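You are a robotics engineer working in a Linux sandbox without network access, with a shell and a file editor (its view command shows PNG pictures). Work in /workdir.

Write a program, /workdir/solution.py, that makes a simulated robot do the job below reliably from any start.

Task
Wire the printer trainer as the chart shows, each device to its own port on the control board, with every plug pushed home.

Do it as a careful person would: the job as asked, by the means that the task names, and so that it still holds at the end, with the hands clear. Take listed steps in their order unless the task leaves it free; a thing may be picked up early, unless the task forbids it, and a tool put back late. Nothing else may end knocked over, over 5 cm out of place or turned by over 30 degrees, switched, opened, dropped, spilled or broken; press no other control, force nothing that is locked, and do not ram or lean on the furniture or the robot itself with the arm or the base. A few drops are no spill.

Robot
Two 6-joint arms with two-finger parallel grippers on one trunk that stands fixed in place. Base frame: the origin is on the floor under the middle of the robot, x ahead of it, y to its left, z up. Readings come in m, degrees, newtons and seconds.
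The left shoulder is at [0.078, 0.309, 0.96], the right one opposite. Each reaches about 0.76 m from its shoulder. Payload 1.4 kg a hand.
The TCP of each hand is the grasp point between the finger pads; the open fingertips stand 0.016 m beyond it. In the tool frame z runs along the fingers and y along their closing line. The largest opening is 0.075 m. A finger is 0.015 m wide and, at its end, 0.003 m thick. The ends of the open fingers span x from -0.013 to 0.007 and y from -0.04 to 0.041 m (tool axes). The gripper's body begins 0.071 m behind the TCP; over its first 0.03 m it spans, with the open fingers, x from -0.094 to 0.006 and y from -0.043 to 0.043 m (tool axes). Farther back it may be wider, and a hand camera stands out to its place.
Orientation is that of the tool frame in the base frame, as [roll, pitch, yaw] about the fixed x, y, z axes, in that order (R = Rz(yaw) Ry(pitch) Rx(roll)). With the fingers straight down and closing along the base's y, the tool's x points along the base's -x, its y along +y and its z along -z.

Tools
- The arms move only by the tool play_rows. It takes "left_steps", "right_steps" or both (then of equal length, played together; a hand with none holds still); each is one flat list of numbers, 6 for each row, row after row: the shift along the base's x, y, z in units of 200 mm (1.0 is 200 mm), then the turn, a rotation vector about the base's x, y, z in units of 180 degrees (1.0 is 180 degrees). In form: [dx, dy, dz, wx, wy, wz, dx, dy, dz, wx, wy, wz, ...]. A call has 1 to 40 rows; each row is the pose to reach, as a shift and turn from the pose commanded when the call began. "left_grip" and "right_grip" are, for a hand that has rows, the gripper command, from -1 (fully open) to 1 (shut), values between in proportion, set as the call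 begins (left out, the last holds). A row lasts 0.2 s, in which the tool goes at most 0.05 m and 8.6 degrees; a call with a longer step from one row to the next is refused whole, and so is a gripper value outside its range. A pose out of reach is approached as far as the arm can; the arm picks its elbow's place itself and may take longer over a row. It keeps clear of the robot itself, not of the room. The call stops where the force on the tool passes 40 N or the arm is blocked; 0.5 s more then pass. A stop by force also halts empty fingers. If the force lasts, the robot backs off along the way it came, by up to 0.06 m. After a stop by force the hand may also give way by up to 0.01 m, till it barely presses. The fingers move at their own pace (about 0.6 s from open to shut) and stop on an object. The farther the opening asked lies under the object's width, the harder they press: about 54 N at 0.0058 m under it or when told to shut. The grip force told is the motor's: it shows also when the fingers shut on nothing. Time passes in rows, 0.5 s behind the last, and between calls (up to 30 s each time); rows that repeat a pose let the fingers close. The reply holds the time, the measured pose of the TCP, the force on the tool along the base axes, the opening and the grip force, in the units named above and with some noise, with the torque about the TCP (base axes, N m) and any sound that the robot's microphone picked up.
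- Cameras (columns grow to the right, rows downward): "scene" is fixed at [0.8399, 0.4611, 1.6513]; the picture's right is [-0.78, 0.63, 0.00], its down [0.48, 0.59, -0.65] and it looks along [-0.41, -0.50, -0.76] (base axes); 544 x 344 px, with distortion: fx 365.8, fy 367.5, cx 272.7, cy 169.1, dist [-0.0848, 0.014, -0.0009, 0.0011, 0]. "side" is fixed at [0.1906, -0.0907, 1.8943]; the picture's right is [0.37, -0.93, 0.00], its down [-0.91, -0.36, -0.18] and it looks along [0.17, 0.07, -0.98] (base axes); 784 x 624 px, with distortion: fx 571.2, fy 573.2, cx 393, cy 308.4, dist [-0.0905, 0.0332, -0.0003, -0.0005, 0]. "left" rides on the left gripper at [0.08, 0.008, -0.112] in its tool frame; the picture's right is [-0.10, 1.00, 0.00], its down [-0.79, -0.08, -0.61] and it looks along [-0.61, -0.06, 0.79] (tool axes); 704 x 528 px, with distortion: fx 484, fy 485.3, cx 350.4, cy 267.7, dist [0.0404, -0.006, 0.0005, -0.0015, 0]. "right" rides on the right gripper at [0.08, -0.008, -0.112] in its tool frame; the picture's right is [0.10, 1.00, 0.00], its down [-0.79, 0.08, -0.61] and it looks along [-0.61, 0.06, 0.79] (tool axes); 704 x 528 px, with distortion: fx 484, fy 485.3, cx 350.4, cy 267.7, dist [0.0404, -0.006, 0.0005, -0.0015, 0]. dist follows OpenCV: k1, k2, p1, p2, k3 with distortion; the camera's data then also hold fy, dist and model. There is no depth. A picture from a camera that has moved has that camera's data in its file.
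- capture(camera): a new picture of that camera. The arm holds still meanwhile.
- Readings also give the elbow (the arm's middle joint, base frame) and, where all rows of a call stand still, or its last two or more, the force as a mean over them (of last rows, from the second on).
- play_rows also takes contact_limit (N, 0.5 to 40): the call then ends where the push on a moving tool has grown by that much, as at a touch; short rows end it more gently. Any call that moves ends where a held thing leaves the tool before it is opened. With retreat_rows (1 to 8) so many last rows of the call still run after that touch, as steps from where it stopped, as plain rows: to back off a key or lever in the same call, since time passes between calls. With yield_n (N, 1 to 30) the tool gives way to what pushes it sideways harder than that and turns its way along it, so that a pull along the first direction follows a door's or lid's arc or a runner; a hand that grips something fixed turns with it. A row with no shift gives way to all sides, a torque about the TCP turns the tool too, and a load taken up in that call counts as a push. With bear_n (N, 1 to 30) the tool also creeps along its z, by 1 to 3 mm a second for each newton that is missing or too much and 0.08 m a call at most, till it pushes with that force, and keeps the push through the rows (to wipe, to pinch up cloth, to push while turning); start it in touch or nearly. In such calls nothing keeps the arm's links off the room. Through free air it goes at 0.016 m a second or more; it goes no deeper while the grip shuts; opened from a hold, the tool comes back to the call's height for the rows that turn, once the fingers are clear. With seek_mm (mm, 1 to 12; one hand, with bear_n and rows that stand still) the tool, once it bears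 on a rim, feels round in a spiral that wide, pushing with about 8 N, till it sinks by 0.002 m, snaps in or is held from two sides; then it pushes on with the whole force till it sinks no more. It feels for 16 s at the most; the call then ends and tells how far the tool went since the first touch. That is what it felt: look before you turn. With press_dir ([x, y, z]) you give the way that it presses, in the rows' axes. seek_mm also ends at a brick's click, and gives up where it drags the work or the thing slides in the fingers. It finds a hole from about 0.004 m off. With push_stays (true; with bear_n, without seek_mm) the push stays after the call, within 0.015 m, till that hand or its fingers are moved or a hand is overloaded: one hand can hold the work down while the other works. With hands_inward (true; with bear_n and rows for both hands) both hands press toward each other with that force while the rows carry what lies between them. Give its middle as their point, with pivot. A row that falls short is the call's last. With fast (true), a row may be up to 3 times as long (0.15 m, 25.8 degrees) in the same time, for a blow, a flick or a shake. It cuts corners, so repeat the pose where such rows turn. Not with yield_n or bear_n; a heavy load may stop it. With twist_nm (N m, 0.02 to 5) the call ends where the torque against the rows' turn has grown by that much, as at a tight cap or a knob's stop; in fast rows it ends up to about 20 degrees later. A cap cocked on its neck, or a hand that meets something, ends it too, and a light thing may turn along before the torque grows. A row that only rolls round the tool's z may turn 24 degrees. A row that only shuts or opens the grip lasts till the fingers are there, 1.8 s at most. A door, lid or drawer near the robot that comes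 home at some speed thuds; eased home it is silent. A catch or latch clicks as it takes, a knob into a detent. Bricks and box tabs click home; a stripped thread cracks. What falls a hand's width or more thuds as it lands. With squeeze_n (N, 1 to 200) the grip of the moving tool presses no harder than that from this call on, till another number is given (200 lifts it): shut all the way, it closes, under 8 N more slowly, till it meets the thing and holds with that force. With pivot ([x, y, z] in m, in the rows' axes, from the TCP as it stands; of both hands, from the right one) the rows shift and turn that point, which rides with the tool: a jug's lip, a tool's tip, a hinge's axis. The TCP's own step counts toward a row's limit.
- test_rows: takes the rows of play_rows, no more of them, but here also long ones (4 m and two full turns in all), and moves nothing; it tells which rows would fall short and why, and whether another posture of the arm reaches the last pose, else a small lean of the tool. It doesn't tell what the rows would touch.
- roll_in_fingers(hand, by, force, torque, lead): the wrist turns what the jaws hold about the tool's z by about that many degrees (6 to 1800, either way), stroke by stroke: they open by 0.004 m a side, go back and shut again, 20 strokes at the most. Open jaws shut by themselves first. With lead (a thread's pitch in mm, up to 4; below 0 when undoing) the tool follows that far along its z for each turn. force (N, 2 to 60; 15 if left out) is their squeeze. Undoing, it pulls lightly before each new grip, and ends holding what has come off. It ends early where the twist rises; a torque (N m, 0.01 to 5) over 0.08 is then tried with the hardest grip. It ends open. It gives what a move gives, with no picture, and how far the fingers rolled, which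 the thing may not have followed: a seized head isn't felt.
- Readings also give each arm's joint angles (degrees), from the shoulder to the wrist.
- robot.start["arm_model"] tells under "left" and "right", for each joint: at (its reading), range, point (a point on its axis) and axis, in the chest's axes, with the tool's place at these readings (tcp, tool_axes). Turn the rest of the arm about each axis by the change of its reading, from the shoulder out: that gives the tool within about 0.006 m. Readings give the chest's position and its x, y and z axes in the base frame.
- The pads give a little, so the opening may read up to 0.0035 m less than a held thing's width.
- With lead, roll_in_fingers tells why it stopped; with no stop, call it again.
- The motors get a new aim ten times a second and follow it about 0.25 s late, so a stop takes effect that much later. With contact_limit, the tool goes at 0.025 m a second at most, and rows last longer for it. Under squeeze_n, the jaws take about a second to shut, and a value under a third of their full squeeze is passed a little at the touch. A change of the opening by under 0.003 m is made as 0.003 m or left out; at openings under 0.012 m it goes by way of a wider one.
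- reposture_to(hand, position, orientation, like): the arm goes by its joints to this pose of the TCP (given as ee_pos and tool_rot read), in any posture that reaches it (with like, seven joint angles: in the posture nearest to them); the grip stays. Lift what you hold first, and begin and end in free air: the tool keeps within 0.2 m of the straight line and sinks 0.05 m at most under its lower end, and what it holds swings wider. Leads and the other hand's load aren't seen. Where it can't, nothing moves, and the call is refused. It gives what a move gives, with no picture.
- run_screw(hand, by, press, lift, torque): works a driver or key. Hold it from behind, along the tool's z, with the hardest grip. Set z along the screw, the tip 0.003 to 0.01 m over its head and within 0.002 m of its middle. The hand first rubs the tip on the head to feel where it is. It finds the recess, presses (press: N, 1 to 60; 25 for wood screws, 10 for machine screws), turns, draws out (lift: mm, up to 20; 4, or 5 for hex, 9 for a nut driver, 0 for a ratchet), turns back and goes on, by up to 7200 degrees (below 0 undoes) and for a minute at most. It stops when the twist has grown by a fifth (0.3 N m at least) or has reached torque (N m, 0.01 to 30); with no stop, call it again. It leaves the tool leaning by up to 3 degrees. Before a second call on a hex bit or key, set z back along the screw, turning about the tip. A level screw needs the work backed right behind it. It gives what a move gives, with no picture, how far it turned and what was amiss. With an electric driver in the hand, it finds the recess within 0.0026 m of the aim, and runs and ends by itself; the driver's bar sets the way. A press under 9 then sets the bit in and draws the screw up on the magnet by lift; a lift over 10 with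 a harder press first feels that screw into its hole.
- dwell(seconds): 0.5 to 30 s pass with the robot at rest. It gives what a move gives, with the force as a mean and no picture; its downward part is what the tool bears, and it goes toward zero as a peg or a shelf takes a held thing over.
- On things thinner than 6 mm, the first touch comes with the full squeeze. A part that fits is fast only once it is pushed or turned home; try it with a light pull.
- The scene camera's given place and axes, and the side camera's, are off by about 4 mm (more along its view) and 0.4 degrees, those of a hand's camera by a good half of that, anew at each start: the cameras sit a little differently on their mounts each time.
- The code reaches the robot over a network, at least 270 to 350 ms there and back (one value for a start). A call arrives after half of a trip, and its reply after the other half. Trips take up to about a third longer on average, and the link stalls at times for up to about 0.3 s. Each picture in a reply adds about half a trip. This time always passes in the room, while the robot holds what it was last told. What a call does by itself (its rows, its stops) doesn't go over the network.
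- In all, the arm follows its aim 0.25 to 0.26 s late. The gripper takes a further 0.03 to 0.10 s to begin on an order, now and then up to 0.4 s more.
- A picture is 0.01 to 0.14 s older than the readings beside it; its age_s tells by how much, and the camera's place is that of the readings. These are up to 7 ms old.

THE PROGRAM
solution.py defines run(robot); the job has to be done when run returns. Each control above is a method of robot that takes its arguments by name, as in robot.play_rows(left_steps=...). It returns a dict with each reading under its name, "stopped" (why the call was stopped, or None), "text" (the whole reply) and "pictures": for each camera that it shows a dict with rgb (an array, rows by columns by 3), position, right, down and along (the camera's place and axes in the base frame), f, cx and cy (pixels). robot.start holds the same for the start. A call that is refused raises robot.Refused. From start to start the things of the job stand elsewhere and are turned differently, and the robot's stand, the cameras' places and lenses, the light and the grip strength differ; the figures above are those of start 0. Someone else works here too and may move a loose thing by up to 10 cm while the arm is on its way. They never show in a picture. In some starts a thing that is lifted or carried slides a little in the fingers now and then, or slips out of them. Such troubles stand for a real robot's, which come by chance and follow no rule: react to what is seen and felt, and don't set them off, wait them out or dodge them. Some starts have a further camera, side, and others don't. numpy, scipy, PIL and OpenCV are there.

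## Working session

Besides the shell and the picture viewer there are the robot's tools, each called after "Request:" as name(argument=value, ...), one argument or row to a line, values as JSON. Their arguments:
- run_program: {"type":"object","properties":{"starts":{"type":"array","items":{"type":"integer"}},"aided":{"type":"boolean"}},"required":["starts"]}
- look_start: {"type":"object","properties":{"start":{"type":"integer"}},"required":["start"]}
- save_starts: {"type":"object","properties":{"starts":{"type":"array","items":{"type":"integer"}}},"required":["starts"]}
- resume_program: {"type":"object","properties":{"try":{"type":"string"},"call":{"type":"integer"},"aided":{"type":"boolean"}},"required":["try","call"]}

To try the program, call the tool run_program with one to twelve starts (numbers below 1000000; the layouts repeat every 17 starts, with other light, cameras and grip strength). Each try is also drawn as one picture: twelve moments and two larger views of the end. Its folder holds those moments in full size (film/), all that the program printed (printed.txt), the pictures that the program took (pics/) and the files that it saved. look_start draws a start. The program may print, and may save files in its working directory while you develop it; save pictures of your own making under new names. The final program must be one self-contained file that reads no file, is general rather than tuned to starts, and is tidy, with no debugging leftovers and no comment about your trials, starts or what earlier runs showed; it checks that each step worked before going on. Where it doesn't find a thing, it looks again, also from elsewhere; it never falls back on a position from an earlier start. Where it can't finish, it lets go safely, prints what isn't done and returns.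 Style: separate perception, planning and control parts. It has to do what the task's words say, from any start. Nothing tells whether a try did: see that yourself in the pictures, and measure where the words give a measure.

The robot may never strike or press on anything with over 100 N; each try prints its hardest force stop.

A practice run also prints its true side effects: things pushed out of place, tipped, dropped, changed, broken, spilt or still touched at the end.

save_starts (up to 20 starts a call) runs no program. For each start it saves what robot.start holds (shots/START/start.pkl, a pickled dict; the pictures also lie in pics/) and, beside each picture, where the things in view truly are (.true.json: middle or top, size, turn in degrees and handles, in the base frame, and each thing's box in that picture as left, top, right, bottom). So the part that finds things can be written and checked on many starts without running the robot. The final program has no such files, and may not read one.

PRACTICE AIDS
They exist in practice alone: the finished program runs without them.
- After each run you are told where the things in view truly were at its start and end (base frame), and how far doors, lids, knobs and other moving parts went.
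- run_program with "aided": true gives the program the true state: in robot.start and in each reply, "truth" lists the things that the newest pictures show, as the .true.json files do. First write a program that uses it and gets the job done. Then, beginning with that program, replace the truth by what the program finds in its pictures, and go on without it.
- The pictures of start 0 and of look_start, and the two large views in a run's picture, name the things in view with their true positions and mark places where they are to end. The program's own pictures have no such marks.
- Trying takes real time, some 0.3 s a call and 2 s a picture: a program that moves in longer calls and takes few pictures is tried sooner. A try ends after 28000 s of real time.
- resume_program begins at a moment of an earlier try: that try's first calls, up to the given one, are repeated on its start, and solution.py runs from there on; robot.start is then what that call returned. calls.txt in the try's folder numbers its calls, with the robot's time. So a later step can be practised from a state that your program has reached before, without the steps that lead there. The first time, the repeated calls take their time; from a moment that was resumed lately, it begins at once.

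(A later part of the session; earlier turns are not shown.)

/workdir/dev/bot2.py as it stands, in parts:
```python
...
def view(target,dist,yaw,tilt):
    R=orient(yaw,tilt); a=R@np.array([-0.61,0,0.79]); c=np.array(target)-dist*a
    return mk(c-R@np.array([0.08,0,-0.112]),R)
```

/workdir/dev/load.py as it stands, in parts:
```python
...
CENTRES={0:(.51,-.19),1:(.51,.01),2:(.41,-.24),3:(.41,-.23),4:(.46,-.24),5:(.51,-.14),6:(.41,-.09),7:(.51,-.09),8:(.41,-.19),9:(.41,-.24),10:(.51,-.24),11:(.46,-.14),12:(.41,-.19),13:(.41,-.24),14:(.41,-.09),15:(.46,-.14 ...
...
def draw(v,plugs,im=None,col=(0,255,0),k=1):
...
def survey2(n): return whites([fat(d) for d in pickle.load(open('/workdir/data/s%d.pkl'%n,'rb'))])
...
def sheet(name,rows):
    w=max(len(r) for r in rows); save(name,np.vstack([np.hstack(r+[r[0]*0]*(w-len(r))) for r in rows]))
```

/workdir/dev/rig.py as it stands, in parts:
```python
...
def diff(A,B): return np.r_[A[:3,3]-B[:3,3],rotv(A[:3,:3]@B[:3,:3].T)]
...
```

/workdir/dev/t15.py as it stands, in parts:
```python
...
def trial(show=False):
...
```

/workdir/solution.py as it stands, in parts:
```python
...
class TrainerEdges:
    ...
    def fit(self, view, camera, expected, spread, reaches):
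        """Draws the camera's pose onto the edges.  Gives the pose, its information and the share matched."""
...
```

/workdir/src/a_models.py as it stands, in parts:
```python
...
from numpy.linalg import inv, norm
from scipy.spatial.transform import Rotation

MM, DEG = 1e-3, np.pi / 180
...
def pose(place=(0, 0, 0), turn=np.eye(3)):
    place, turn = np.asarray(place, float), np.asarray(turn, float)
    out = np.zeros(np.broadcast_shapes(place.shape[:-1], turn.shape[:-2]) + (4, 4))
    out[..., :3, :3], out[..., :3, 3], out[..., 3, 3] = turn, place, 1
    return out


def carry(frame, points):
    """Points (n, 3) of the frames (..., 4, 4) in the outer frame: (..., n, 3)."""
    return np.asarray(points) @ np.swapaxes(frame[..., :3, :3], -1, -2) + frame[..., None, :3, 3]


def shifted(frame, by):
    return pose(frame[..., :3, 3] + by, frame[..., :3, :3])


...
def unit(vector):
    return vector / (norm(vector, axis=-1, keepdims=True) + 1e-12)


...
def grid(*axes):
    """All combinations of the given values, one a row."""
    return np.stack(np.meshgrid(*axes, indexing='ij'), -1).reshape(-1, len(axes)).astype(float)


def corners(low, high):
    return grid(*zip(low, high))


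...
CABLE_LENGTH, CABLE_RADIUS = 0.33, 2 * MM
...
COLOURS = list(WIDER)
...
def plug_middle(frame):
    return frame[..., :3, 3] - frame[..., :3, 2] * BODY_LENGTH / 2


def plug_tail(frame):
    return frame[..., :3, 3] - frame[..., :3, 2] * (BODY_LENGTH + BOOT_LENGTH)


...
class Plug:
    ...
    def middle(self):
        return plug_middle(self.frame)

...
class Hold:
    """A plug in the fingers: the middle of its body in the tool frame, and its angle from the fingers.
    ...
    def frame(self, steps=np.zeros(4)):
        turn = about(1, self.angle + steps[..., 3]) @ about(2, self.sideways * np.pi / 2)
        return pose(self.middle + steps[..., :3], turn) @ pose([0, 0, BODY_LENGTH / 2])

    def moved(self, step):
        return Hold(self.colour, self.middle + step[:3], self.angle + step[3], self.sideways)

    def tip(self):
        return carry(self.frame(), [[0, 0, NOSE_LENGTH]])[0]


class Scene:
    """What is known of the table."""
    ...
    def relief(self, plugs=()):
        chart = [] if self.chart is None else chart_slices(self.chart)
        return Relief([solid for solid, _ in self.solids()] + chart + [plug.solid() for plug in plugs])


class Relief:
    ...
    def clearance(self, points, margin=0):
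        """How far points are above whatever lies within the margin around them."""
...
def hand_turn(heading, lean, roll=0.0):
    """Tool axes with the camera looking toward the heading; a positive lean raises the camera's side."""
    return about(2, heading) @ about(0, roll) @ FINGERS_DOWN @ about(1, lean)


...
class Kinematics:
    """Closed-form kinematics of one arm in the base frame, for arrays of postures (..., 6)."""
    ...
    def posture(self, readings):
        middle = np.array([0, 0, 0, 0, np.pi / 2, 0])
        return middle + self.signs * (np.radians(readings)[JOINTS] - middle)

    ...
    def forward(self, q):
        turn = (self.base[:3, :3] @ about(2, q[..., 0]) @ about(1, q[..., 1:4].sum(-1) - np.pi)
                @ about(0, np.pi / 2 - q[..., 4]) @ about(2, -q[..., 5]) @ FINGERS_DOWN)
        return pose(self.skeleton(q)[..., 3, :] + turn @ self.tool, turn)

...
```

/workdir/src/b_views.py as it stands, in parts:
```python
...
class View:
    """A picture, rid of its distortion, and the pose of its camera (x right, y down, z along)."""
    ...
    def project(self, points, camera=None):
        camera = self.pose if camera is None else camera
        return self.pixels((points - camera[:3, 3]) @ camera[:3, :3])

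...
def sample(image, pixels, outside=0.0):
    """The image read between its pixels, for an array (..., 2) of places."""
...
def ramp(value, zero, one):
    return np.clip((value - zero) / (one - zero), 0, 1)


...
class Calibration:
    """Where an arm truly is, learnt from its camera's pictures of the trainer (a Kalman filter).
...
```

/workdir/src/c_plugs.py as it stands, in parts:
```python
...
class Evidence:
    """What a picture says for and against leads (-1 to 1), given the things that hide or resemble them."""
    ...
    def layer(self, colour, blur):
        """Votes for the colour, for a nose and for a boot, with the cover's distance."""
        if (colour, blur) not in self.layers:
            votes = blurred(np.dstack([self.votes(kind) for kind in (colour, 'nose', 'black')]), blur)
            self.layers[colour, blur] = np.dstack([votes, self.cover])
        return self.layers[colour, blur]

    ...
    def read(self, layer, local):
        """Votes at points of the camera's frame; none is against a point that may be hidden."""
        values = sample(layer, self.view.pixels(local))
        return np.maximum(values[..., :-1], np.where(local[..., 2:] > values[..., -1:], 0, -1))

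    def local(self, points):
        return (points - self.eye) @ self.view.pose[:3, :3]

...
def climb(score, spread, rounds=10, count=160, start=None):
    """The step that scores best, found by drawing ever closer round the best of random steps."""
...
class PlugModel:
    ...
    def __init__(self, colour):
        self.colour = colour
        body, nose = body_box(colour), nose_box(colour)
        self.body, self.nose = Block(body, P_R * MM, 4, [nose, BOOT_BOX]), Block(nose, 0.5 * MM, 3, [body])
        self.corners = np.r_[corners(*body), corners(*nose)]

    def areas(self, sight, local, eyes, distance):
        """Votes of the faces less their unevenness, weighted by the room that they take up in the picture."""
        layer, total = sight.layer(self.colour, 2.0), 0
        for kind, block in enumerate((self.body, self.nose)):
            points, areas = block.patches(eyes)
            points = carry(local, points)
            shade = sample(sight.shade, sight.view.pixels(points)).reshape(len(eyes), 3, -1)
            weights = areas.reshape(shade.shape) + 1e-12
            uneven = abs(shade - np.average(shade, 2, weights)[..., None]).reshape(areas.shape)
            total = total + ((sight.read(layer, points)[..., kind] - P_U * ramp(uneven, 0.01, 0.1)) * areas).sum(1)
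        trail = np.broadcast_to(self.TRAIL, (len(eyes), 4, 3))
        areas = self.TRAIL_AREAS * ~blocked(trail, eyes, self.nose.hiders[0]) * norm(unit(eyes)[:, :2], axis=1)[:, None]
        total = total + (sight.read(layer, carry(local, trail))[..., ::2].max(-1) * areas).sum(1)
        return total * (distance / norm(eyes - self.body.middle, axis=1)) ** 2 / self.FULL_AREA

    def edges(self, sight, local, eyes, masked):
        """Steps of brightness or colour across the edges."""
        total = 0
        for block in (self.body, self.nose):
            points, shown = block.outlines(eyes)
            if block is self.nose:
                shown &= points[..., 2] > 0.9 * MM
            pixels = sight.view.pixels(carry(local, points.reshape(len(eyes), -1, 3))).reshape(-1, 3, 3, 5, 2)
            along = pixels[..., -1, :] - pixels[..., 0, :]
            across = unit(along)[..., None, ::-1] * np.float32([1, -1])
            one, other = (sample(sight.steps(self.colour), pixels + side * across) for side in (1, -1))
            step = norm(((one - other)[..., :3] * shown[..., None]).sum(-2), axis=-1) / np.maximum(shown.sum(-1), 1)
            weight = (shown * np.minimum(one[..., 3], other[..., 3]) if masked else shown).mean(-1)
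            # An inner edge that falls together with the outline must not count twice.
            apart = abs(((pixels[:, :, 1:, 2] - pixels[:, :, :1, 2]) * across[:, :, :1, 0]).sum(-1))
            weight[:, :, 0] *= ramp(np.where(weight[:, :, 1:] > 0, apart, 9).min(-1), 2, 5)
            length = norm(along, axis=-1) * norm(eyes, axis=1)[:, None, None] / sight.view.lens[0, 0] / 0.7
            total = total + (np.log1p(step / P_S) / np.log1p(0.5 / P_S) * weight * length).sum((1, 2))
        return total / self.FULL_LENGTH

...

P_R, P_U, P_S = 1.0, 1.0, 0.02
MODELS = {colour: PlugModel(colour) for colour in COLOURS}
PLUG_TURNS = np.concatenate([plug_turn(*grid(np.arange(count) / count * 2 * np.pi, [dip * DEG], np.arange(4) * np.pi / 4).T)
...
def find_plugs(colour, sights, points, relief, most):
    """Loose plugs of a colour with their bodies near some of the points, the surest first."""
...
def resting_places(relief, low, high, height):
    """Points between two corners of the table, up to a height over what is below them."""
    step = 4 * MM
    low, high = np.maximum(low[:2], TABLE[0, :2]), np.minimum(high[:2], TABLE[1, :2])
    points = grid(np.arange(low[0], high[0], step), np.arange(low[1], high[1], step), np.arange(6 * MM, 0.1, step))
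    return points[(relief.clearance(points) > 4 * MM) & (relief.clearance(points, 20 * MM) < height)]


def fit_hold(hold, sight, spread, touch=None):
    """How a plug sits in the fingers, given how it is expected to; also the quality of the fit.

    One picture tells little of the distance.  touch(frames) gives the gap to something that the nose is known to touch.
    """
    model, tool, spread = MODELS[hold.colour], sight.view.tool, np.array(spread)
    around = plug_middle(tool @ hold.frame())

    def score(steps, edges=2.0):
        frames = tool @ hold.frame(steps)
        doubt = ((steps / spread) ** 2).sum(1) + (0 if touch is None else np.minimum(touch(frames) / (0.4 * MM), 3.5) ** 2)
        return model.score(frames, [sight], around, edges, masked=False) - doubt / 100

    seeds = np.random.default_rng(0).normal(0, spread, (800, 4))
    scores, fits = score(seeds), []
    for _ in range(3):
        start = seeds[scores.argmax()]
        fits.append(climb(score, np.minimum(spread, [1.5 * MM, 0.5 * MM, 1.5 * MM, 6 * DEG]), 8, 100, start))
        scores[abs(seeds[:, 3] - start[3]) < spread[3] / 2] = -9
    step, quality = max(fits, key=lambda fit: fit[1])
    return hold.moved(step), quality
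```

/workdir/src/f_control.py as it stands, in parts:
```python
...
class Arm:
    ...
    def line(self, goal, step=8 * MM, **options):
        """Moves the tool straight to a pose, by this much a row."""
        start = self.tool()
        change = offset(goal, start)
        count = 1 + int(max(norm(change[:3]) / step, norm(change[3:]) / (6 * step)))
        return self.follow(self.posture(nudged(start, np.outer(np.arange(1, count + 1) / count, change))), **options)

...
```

```bash
cd /workdir; python - <<'E'
s=open('src/c_plugs.py').read()
s=s.replace("P_R, P_U, P_S = 1.0, 1.0, 0.02\n","").replace("P_R * MM","1.1 * MM").replace("P_U * ramp(","ramp(").replace("np.log1p(step / P_S) / np.log1p(0.5 / P_S)","np.log1p(step / 0.02) / 3.3")
old=s[s.index("def fit_hold("):]
new='''def fit_hold(hold, sight, spread, doubt=lambda frames: 0):
    """How a plug sits in the fingers, given how it is expected to; also the quality of the fit.

    One picture tells little of the distance: doubt(frames) adds squared deviations from what else is known.
    """
    model, tool, spread = MODELS[hold.colour], sight.view.tool, np.array(spread)
    around = plug_middle(tool @ hold.frame())

    def score(steps):
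        frames = tool @ hold.frame(steps)
        return model.score(frames, [sight], around, 2.5, masked=False) - (((steps / spread) ** 2).sum(1) + doubt(frames)) / 150

    seeds = np.random.default_rng(0).normal(0, spread, (2500, 4))
    scores, fits = score(seeds), []
    for _ in range(4):
        start = seeds[scores.argmax()]
        fits.append(climb(score, np.minimum(spread, [1.5 * MM, 0.5 * MM, 1.5 * MM, 5 * DEG]), 8, 100, start))
        scores[abs(seeds[:, 3] - start[3]) < spread[3] / 3] = -9
    step, quality = max(fits, key=lambda fit: fit[1])
    return hold.moved(step), quality
'''
s=s.replace(old,new)
open('src/c_plugs.py','w').write(s)
E
cat > dev/t16.py <<'E'
__name__='x'; exec(open('/workdir/dev/t15.py').read())
pts=np.r_[grid([3],[-6,6],np.arange(0,7.6,.5)),grid([6],[-8,8],np.arange(-10,0.1,1))]*MM
def gap(frames):
    p=carry(frames,pts); return np.maximum(-0.2-p[...,1],p[...,2]-0.012).min(-1)
for run,n,i,tag,v,S,loc,th,M in D:
    if tag!='pushed': continue
    g=Hold('black',np.array([-5,0,17])*MM,35*DEG); tr=Hold('black',loc,th*DEG); tr.middle=loc-tr.frame()[:3,2]*.0005
    h,q=fit_hold(g,S,[5*MM,1*MM,5*MM,20*DEG],lambda f:(gap(f)/.0004)**2); h0,_=fit_hold(g,S,[5*MM,1*MM,5*MM,20*DEG])
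    ray=unit(h.middle-M[:3,3]); err=h.tip()-tr.tip()
    print(run,n,i,'q %.2f'%q,'th %.1f true %.1f'%(h.angle/DEG,th),'tip depth err %.1f lat %.1f'%(err@ray*1e3,np.cross(err,ray)[1]*1e3),'true gap %.1f free gap %.1f'%(gap(v.tool@tr.frame())*1e3,gap(v.tool@h0.frame())*1e3),'tip z %.1f'%(carry(v.tool,[h.tip()])[0,2]*1e3),'share %.2f'%v.share)
print(trial())
E
python dev/t16.py
```

```text
018 0 6 q 0.64 th 19.1 true 15.9 tip depth err 0.9 lat -0.2 true gap -0.3 free gap 0.9 tip z 10.1 share 0.76
018 0 16 q 0.66 th 25.7 true 23.0 tip depth err 0.3 lat -0.2 true gap -0.2 free gap 0.7 tip z 10.7 share 0.67
018 4 6 q 0.64 th 28.9 true 27.9 tip depth err 0.3 lat 0.8 true gap -0.7 free gap -0.8 tip z 7.5 share 0.69
018 4 30 q 0.63 th 36.9 true 36.5 tip depth err 0.8 lat -0.1 true gap -0.7 free gap 0.3 tip z 8.2 share 0.73
018 11 22 q 0.64 th 31.7 true 28.8 tip depth err -0.1 lat -0.1 true gap -0.1 free gap -2.2 tip z 8.6 share 0.69
015 4 6 q 0.64 th 23.0 true 21.2 tip depth err -0.3 lat -0.3 true gap 0.1 free gap -0.7 tip z 9.1 share 0.77
(np.int64(25), 26, array([0.18, 1.62, 0.22, 0.2 ]), array([3.07, 2.1 , 0.3 , 0.68]))
```

```bash
cd /workdir; cat > src/d_cables.py <<'E'


# ---------------------------------------------------------------------------------------- cables

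class Trail:
    """The likely courses of a cable from a plug's tail, followed step by step through the pictures."""
    STEP = 8 * MM

    def __init__(self, frame, colour, sights, relief, length, width=300):
        generator = np.random.default_rng(0)
        self.points, self.ways = [plug_tail(frame)[None]], [-frame[None, :3, 2]]
        self.scores, self.parents = [np.zeros(1)], [np.zeros(1, int)]
        for _ in range(round(length / self.STEP)):
            parents = np.resize(np.arange(len(self.points[-1])), 14 * width)
            bends = generator.normal(0, 0.22, (len(parents), 3))
            before = self.ways[-1][parents]
            ways = unit(before + np.cross(bends, before))
            both = self.points[-1][parents, None] + ways[:, None] * [[self.STEP / 2], [self.STEP]]
            votes = np.array([sight.read(sight.layer(colour, 2.0), sight.local(both))[..., 0].mean(1) for sight in sights])
            height = relief.clearance(both[:, 1])
            scores = (self.scores[-1][parents] + (0.25 * votes + 0.5 * np.minimum(votes, 0)).sum(0)
                      - 3 * (1 - (ways * before).sum(1)) - ramp(height, 0, -6 * MM) - 0.04 * ramp(height, 4 * MM, 10 * MM))
            order = np.argsort(-scores)
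            cells = np.c_[np.round(both[order, 1] / (3 * MM)), np.round(ways[order] * 2)] @ 512.0 ** np.arange(6)
            kept = order[np.sort(np.unique(cells, return_index=True)[1])[:width]]
            for history, new in zip((self.points, self.ways, self.scores, self.parents), (both[:, 1], ways, scores, parents)):
                history.append(new[kept])

    def course(self, step=-1, index=0):
        points = []
        for i in range(step % len(self.points), -1, -1):
            points.append(self.points[i][index])
            index = self.parents[i][index]
        return np.array(points[::-1])

    def joined(self, other):
        """The best course of a lead's length that runs from this plug to the other: its score and points."""
        best, course, count = -np.inf, None, round(CABLE_LENGTH / self.STEP)
        for i in range(2, len(self.points), 3):
            for j in range(max(count - i - 3, 0), min(count - i + 4, len(other.points))):
                apart = cdist(self.points[i], other.points[j], 'sqeuclidean') / (5 * MM) ** 2
                scores = (self.scores[i][:, None] + other.scores[j] - apart - 4 * (1 + self.ways[i] @ other.ways[j].T)
                          - 0.5 * (i + j - count) ** 2)
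                if scores.max() > best:
                    a, b = np.unravel_index(scores.argmax(), scores.shape)
                    best, course = scores.max(), np.r_[self.course(i, a), other.course(j, b)[-2::-1]]
        return best, course


def crowding(sights, points):
    """How surely a cable or plug is at each point (0 to 1): all the pictures that show the point must agree."""
    worst, count = np.ones(points.shape[:-1] + (len(COLOURS),)), 0
    for sight in sights:
        pixels = sight.view.project(points)
        shown = sample(sight.view.clear, pixels) > 0.5
        worst = np.minimum(worst, np.where(shown[..., None], sample(np.dstack([sight.colours[c] for c in COLOURS]), pixels), 1))
        count = count + shown
    return worst.max(-1) * np.minimum(count, 2) ** 2 / 4
E
sed -i 's/^from scipy.spatial.transform import Rotation/from scipy.spatial.distance import cdist\nfrom scipy.spatial.transform import Rotation/' src/a_models.py
cat > dev/t17.py <<'E'
exec(open('/workdir/dev/load.py').read())
rows=[]
for n,h in ((4,'right'),(6,'left'),(8,'left'),(9,'left'),(10,'right'),(11,'left'),(12,'left'),(5,'left')):
    V=survey2(n); sc=Scene(); rel=sc.relief(); s=1 if h=='left' else -1
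    W=[v for v in V if v.hand==h]; W=(W[4],W[5],W[-2],W[-1]); S=[Evidence(v,v.white,sc) for v in W]
    pts=resting_places(rel,np.array([-.22,min(s*.1,s*.42)]),np.array([.25,max(s*.1,s*.42)]),0.04)
    P=find_plugs('black',S,pts,rel,4); t=time.time(); T=[Trail(p.frame,'black',S,rel,.25) for p in P]; t1=time.time()-t; C=[]
    print(n,h,['%.2f/%d'%(p.quality,p.views) for p in P])
    for i,j in itertools.combinations(range(len(P)),2):
        sc_,c=T[i].joined(T[j]); C.append((sc_,c)); print('   ',i,j,'%.1f'%sc_,'len %.3f'%norm(np.diff(c,axis=0),axis=1).sum(),'apart %.0f'%(norm(P[i].middle()-P[j].middle())*1e3),end=';')
    print('t %.2f %.2f'%(t1,time.time()-t))
    for v in (W[2],W[3]):
        im=draw(v,P)
        for (sc_,c),col in zip(sorted(C,key=lambda c:-c[0]),((255,0,255),(0,255,255))): cv2.polylines(im,[np.round(v.project(c)).astype(np.int32)],False,col,1)
        rows.append(cv2.resize(im[:400],None,fx=.68,fy=.68,interpolation=cv2.INTER_AREA))
sheet('pics/m1.png',[rows[i:i+4] for i in range(0,len(rows),4)])
E
python dev/t17.py
```

```text
4 right ['3.59/4', '4.42/4', '3.24/3', '3.37/3']
    0 1 15.8 len 0.344 apart 54;    0 2 23.5 len 0.338 apart 40;    0 3 19.3 len 0.346 apart 94;    1 2 21.0 len 0.325 apart 92;    1 3 19.2 len 0.339 apart 40;    2 3 -10.4 len 0.375 apart 132;t 0.32 0.39
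6 left ['2.16/3', '2.77/3', '1.69/2', '1.84/2']
    0 1 11.9 len 0.327 apart 38;    0 2 -966.2 len 0.451 apart 125;    0 3 -983.4 len 0.452 apart 90;    1 2 -1159.3 len 0.520 apart 140;    1 3 -769.1 len 0.466 apart 100;    2 3 3.9 len 0.326 apart 40;t 0.32 0.39
8 left ['2.66/4', '1.66/3', '2.21/2', '2.12/2']
    0 1 12.9 len 0.327 apart 40;    0 2 -82.6 len 0.351 apart 124;    0 3 -9.1 len 0.322 apart 99;    1 2 -38.7 len 0.380 apart 102;    1 3 2.4 len 0.326 apart 90;    2 3 4.7 len 0.329 apart 40;t 0.33 0.41
9 left ['1.59/3', '2.07/3', '2.19/2', '2.10/2']
    0 1 11.9 len 0.327 apart 21;    0 2 -381.8 len 0.405 apart 98;    0 3 -283.2 len 0.432 apart 59;    1 2 -426.9 len 0.456 apart 119;    1 3 -203.8 len 0.405 apart 80;    2 3 6.6 len 0.328 apart 40;t 0.34 0.42
10 right ['3.23/4', '4.21/4', '2.16/2', '2.09/2']
    0 1 13.9 len 0.335 apart 39;    0 2 -207.9 len 0.414 apart 119;    0 3 -215.8 len 0.421 apart 80;    1 2 -426.8 len 0.453 apart 158;    1 3 -321.9 len 0.418 apart 118;    2 3 3.9 len 0.337 apart 40;t 0.32 0.40
11 left ['1.90/3', '1.57/2', '1.90/2', '2.11/2']
    0 1 3.2 len 0.334 apart 101;    0 2 -12.3 len 0.340 apart 39;    0 3 3.7 len 0.324 apart 69;    1 2 2.9 len 0.315 apart 91;    1 3 5.7 len 0.326 apart 40;    2 3 -10.3 len 0.341 apart 73;t 0.35 0.43
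12 left ['1.53/3', '1.83/2', '1.91/2', '1.90/2']
    0 1 -696.9 len 0.484 apart 121;    0 2 -318.1 len 0.438 apart 85;    0 3 12.6 len 0.330 apart 27;    1 2 10.8 len 0.326 apart 40;    1 3 -490.9 len 0.409 apart 99;    2 3 -425.0 len 0.454 apart 67;t 0.35 0.43
5 left ['3.10/4', '2.18/2', '2.13/2', '2.13/2']
    0 1 -7.7 len 0.338 apart 111;    0 2 -5.4 len 0.322 apart 86;    0 3 9.5 len 0.334 apart 40;    1 2 -0.1 len 0.334 apart 40;    1 3 -15.2 len 0.336 apart 90;    2 3 5.3 len 0.333 apart 80;t 0.34 0.42
```

View /workdir/pics/m1.png

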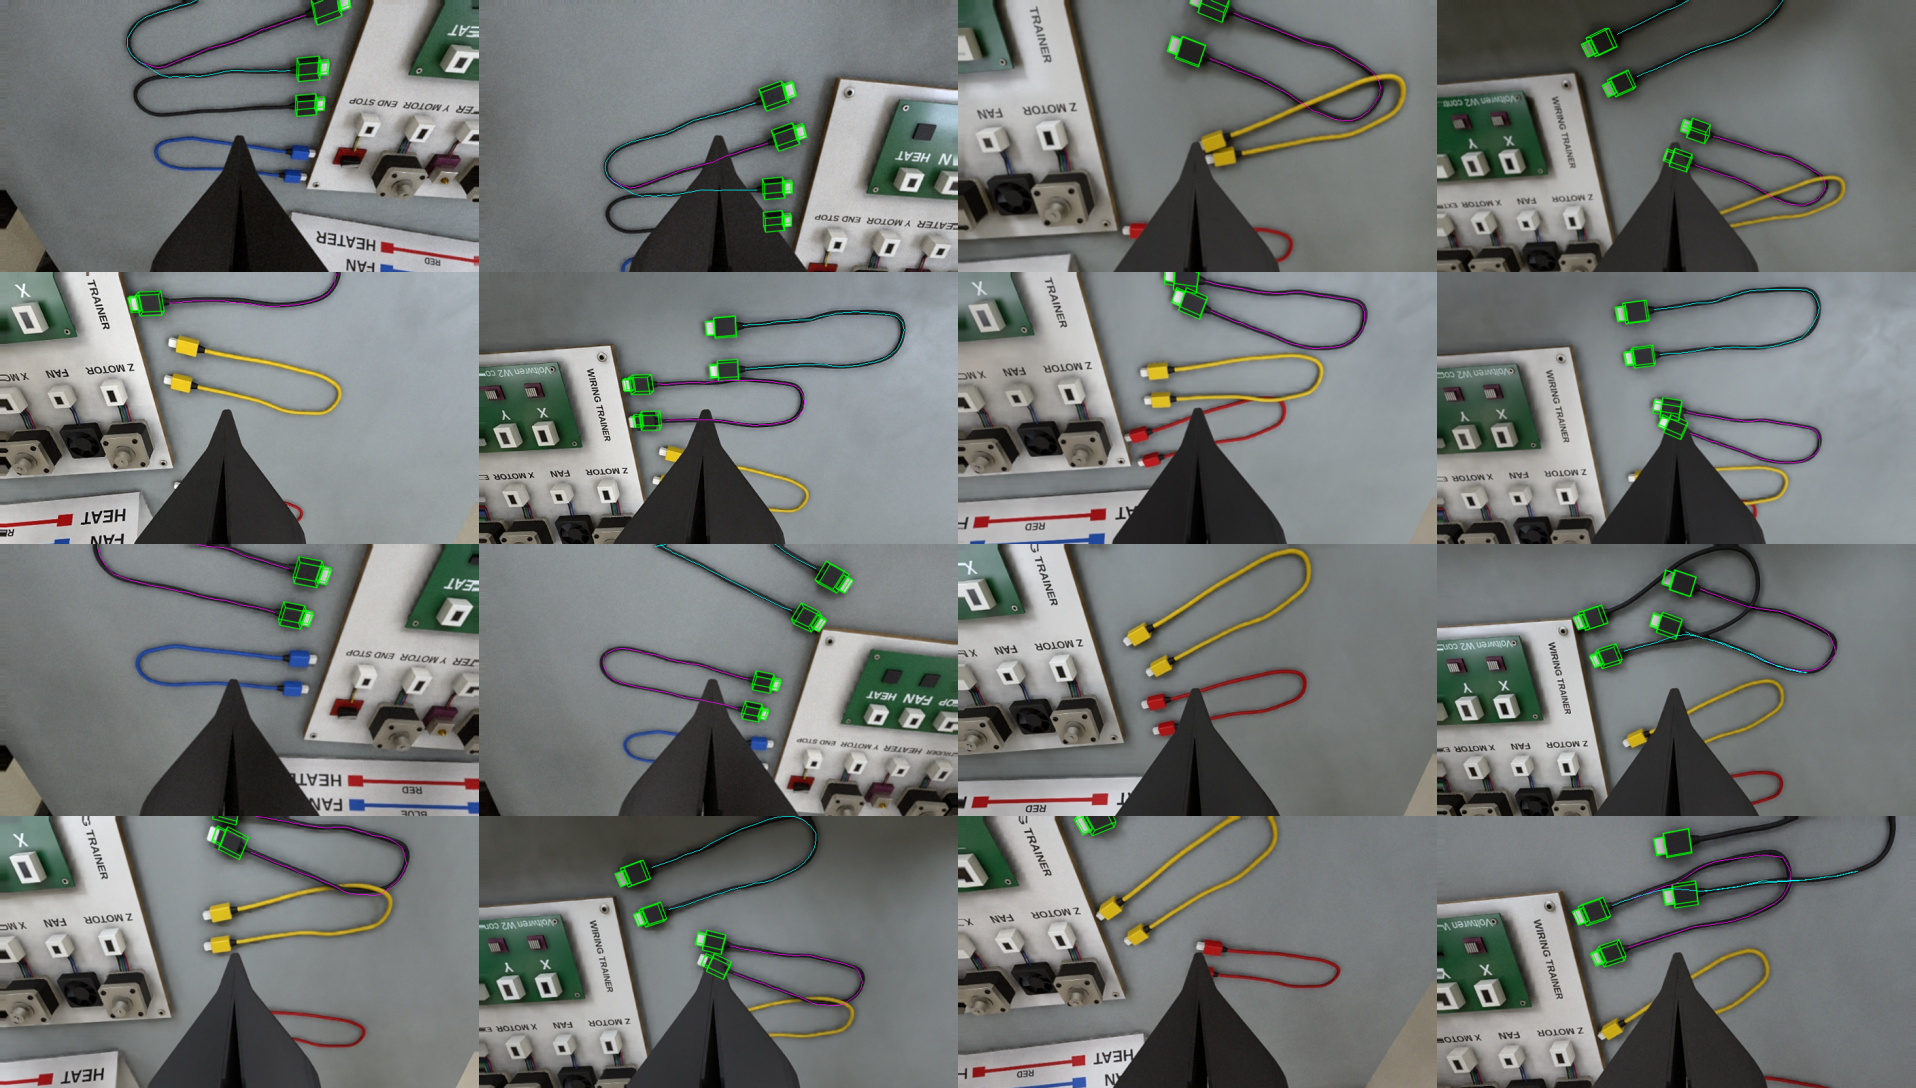

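```bash
cd /workdir; cat > dev/t18.py <<'E'
exec(open('/workdir/dev/load.py').read())
rows=[]
for n,cam,h in ((1,'scene','right'),(16,'scene','right'),(11,'scene','right'),(8,'scene','right'),(0,'side','left'),(13,'scene','left'),(7,'scene','right'),(9,'scene','right')):
    st=pickle.load(open('shots/%d/start.pkl'%n,'rb')); v=View(st['pictures'][cam]); v.white=np.array([150,140,125.]); K=Kinematics(st,h); q=K.posture(st[h+'_joint angles']); T=K.forward(q)
    C=View(st['pictures'][h]).pose
    at=carry(T,[[-.01,0,-.09]])[0]; px=440; c=v.project(at[None])[0]; d=(at-v.pose[:3,3])@v.pose[:3,2]; k=px/(2*.17*v.lens[0,0]/d)
    im=cv2.warpAffine(v.rgb,np.array([[k,0,px/2-c[0]*k],[0,k,px/2-c[1]*k]]),(px,px),flags=cv2.INTER_CUBIC); im=(255*(im/255.)**.5).astype(np.uint8)
    def box(F,lo,hi,col):
        p=(v.project(carry(F,corners(np.array(lo)*MM,np.array(hi)*MM)))-c)*k+px/2
        for i in range(8):
            for b in (1,2,4):
                if not i&b: cv2.line(im,tuple(p[i].astype(int).tolist()),tuple(p[i|b].astype(int).tolist()),col,1)
    box(T,[-94,-43,-101],[6,43,-71],(0,255,0)); box(C,[-21,-21,-23],[21,21,2],(255,0,0)); box(T,[-9,-40,0],[6,40,16],(255,255,0)); box(T,[-74,-30,-215],[-14,30,-101],(0,255,255))
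    rows.append(im)
print(K.tool, K.links, K.shoulder, K.limits/DEG)
sheet('pics/m1.png',[rows[:4],rows[4:]])
E
python dev/t18.py
```

```text
[0.04 0.   0.17] [-0.  +0.26j -0.06+0.25j  0.  +0.07j] (0.020020205126711224+0.0409j) [[-148.  -88.    2.  -88.    2. -118.]
 [ 173.  118.  175.   88.  178.  118.]]
```

View /workdir/pics/m1.png

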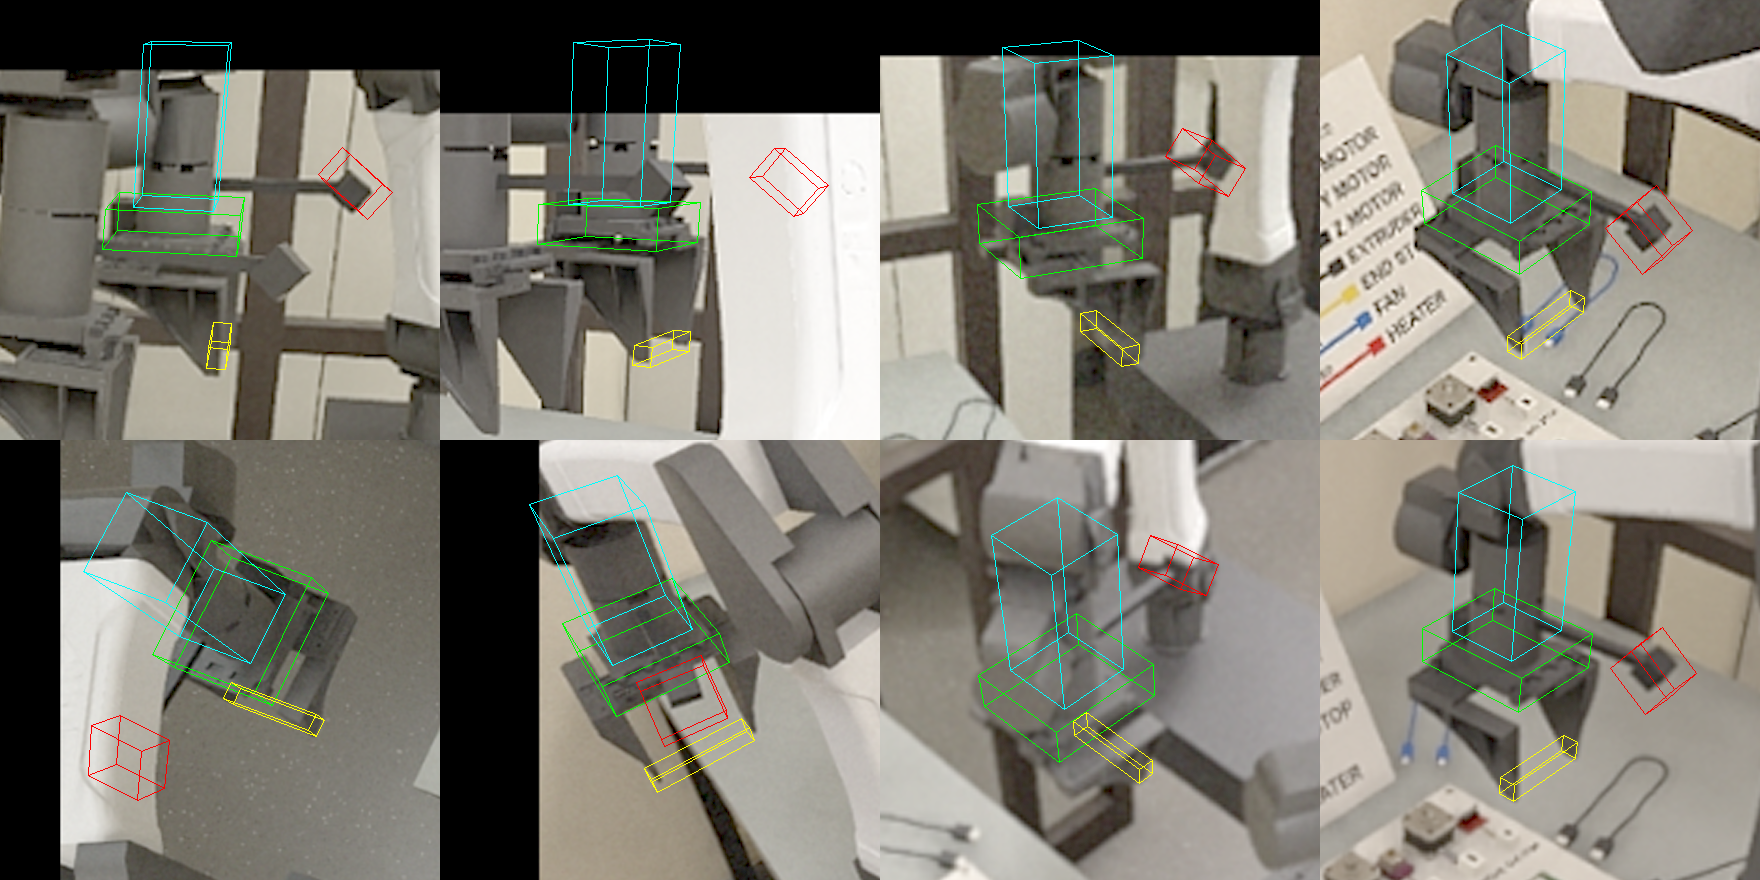

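```bash
cd /workdir; cat > dev/t19.py <<'E'
exec(open('/workdir/dev/load.py').read())
st=pickle.load(open('shots/0/start.pkl','rb')); K={h:Kinematics(st,h) for h in ('left','right')}
sc=Scene()
for c in sorted(set((x,round((y-.01)/.05)*.05+.01) for x,y in CENTRES.values())):
    B=pose([*c,.74]); print('trainer',np.round(c,2))
    C={h:Calibration(K[h],B,np.eye(4)) for h in K}; line=[]
    for s in sorted(sc.sockets,key=lambda s:(s.mouth[0],-s.mouth[1])):
        o=''
        for h in C:
            for head,nm in ((90,'+'),(-90,'-'),(0,'0')):
                th=np.array([12,22,32]); T=np.array([pose(s.mouth,hand_turn(head*DEG,0))@inv(Hold('black',np.array([-5,0,17])*MM,t*DEG).frame()) for t in th])
                ok=~np.isnan(C[h].posture(T,margin=7*DEG)[:,0])&~np.isnan(C[h].posture(shifted(T,[0,0,.03]))[:,0])
                if ok.any(): o+=h[0].upper()+nm+('' if ok.all() else ''.join('abc'[i] for i in np.flatnonzero(ok)))
        line.append('%s%d:%s'%('p' if s.mouth[0]<0 else 'd',s.mouth[1]*1e3,o))
    print('   ',*line[:7]); print('   ',*line[7:])
    o=[]
    for h in C:
        for nm,y,head in (('Lw',.2,90),('Rw',-.2,-90)):
            for dh in (0,20,35):
                xs=np.arange(-.125,.126,.025); ok=np.zeros(len(xs),bool)
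                for sg in (1,-1):
                    R=hand_turn((head+sg*dh)*DEG,-35*DEG); T=pose(grid(xs,[y*.95],[.028]),R); ok|=~np.isnan(C[h].posture(T,margin=6*DEG)[:,0])
                if ok.any(): o.append('%s%s%d[%d,%d]'%(h[0].upper(),nm,dh,xs[ok].min()*1e3,xs[ok].max()*1e3)); break
        ys=np.arange(-.14,.141,.02); ok=~np.isnan(C[h].posture(pose(grid([-.04],ys,[.04]),hand_turn(0,-35*DEG)),margin=6*DEG)[:,0])
        if ok.any(): o.append('%sPCB[%d,%d]'%(h[0].upper(),ys[ok].min()*1e3,ys[ok].max()*1e3))
    print('    walls',*o)
E
python dev/t19.py
```

```text
trainer [ 0.41 -0.24]
    p120:L-L0R+R0 p80:L-bcL0bcR+R0 p40:L-cR+R-aR0 p0:L-cR+R-abR0 p-40:R+R-R0 p-80:R+R-R0 p-120:R+abR-R0
    d165:L-L0R+R0 d110:L-cL0cR+R0 d55:R+R-aR0 d0:R+R-abR0 d-55:R+R-R0 d-110:R+R-R0 d-165:R+aR-R0
    walls LLw35[0,0] LPCB[60,140] RLw0[-125,124] RRw0[-125,124] RPCB[-140,140]
trainer [ 0.41 -0.19]
    p120:L-L0R+R0 p80:L-L0R+R0 p40:L-bcL0bcR+R0 p0:L-bcL0cR+R-aR0 p-40:L-cR+R-abR0 p-80:R+R-R0 p-120:R+R-R0
    d165:L-L0R+R0 d110:L-L0R+R0 d55:L-cL0cR+R0 d0:R+R-aR0 d-55:R+R-R0 d-110:R+R-R0 d-165:R+R-R0
    walls LLw35[-50,74] LPCB[0,140] RLw0[-125,124] RRw0[-125,124] RPCB[-140,140]
trainer [ 0.41 -0.09]
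    p120:L-L0R+R0 p80:L-L0R+R0 p40:L-L0R+R0 p0:L-L0R+R0 p-40:L-L0R+R0 p-80:L-bcL0cR+R0 p-120:L-cR+R-aR0
    d165:L-L0R+R0 d110:L-L0R+R0 d55:L-L0R+R0 d0:L-bcL0bcR+R0 d-55:L-cL0cR+R0 d-110:R+R-abR0 d-165:R+R-R0
    walls LLw20[0,124] LRw0[-125,-125] LPCB[-100,140] RLw0[-125,74] RRw0[-100,124] RPCB[-140,140]
trainer [ 0.46 -0.24]
    p120:L-bcL0bcR+R0 p80:L-cL0cR+R0 p40:L-cR+R-aR0 p0:R+R-abR0 p-40:R+R-R0 p-80:R+R-R0 p-120:R+abR-R0
    d165:L-cL0bcR+R0 d110:R+R0 d55:R+R-abR0 d0:R+R-R0 d-55:R+R-R0 d-110:R+R-R0 d-165:R+abR-R0
    walls LLw35[-50,-50] LPCB[80,140] RLw0[-125,99] RRw0[-125,124] RPCB[-140,140]
trainer [ 0.46 -0.14]
    p120:L-L0R+R0 p80:L-L0R+R0 p40:L-L0R+R0 p0:L-bcL0cR+R0 p-40:L-cR+R-aR0 p-80:R+R-abR0 p-120:R+R-R0
    d165:L-L0R+bcR0 d110:L-bcL0bcR+R0 d55:L-cL0cR+R0 d0:R+R0 d-55:R+R-abR0 d-110:R+R-R0 d-165:R+R-R0
    walls LLw20[24,24] LPCB[-19,140] RLw0[-125,74] RRw0[-125,124] RPCB[-140,140]
trainer [ 0.51 -0.24]
    p120:L-cL0cR+R0 p80:R+R-aR0 p40:R+R-abR0 p0:R+R-R0 p-40:R+R-R0 p-80:R+R-R0 p-120:R+R-R0
    d165:L0cR+R0 d110:R+R-aR0 d55:R+R-abR0 d0:R+R-R0 d-55:R+R-R0 d-110:R+R-R0 d-165:R+abR-R0
    walls LLw35[-100,-100] LPCB[120,140] RLw0[-125,49] RRw0[-125,74] RPCB[-140,140]
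trainer [ 0.51 -0.19]
    p120:L-bcL0bcR+R0 p80:L-cL0cR+R0 p40:L-cR+R0 p0:R+R-aR0 p-40:R+R-abR0 p-80:R+R-R0 p-120:R+R-R0
    d165:L-cL0cR+bcR0bc d110:R+R0 d55:R+R-aR0 d0:R+R-abR0 d-55:R+R-R0 d-110:R+R-R0 d-165:R+R-R0
    walls LLw35[-125,-25] LPCB[60,140] RLw0[-125,24] RRw0[-125,74] RPCB[-140,140]
trainer [ 0.51 -0.14]
    p120:L-L0R+R0 p80:L-bcL0bcR+R0 p40:L-bcL0bcR+R0 p0:L-cL0cR+R0 p-40:R+R-aR0 p-80:R+R-abR0 p-120:R+R-R0
    d165:L-bcL0bcR+cR0c d110:L-cL0cR+bcR0bc d55:R+R0 d0:R+R-aR0 d-55:R+R-abR0 d-110:R+R-R0 d-165:R+R-R0
    walls LLw20[-25,-25] LPCB[20,140] RLw0[-125,24] RRw0[-125,74] RPCB[-140,140]
trainer [ 0.51 -0.09]
    p120:L-L0R+R0 p80:L-L0R+R0 p40:L-L0R+R0 p0:L-bcL0bcR+R0 p-40:L-cL0cR+R0 p-80:R+R-aR0 p-120:R+R-abR0
    d165:L-L0R0c d110:L-bcL0bcR+cR0bc d55:L-cL0cR+bcR0bc d0:R+R0 d-55:R+R-aR0 d-110:R+R-abR0 d-165:R+R-R0
    walls LLw20[-100,24] LPCB[-39,140] RLw0[-125,-25] RRw0[-125,49] RPCB[-140,140]
trainer [0.51 0.01]
    p120:L-L0R+cR0c p80:L-L0R+bcR0bc p40:L-L0R+R0 p0:L-L0R+R0 p-40:L-L0R+R0 p-80:L-bcL0bcR+R0 p-120:L-cL0cR+R0
    d165:L+abL-L0 d110:L-L0 d55:L-L0R0c d0:L-cL0bcR+cR0bc d-55:L0cR+bcR0bc d-110:R+R0 d-165:R+R-aR0
    walls LLw20[-125,74] LRw0[-125,-75] LPCB[-140,140] RLw0[-125,-100] RRw20[-125,49] RPCB[-140,120]
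```

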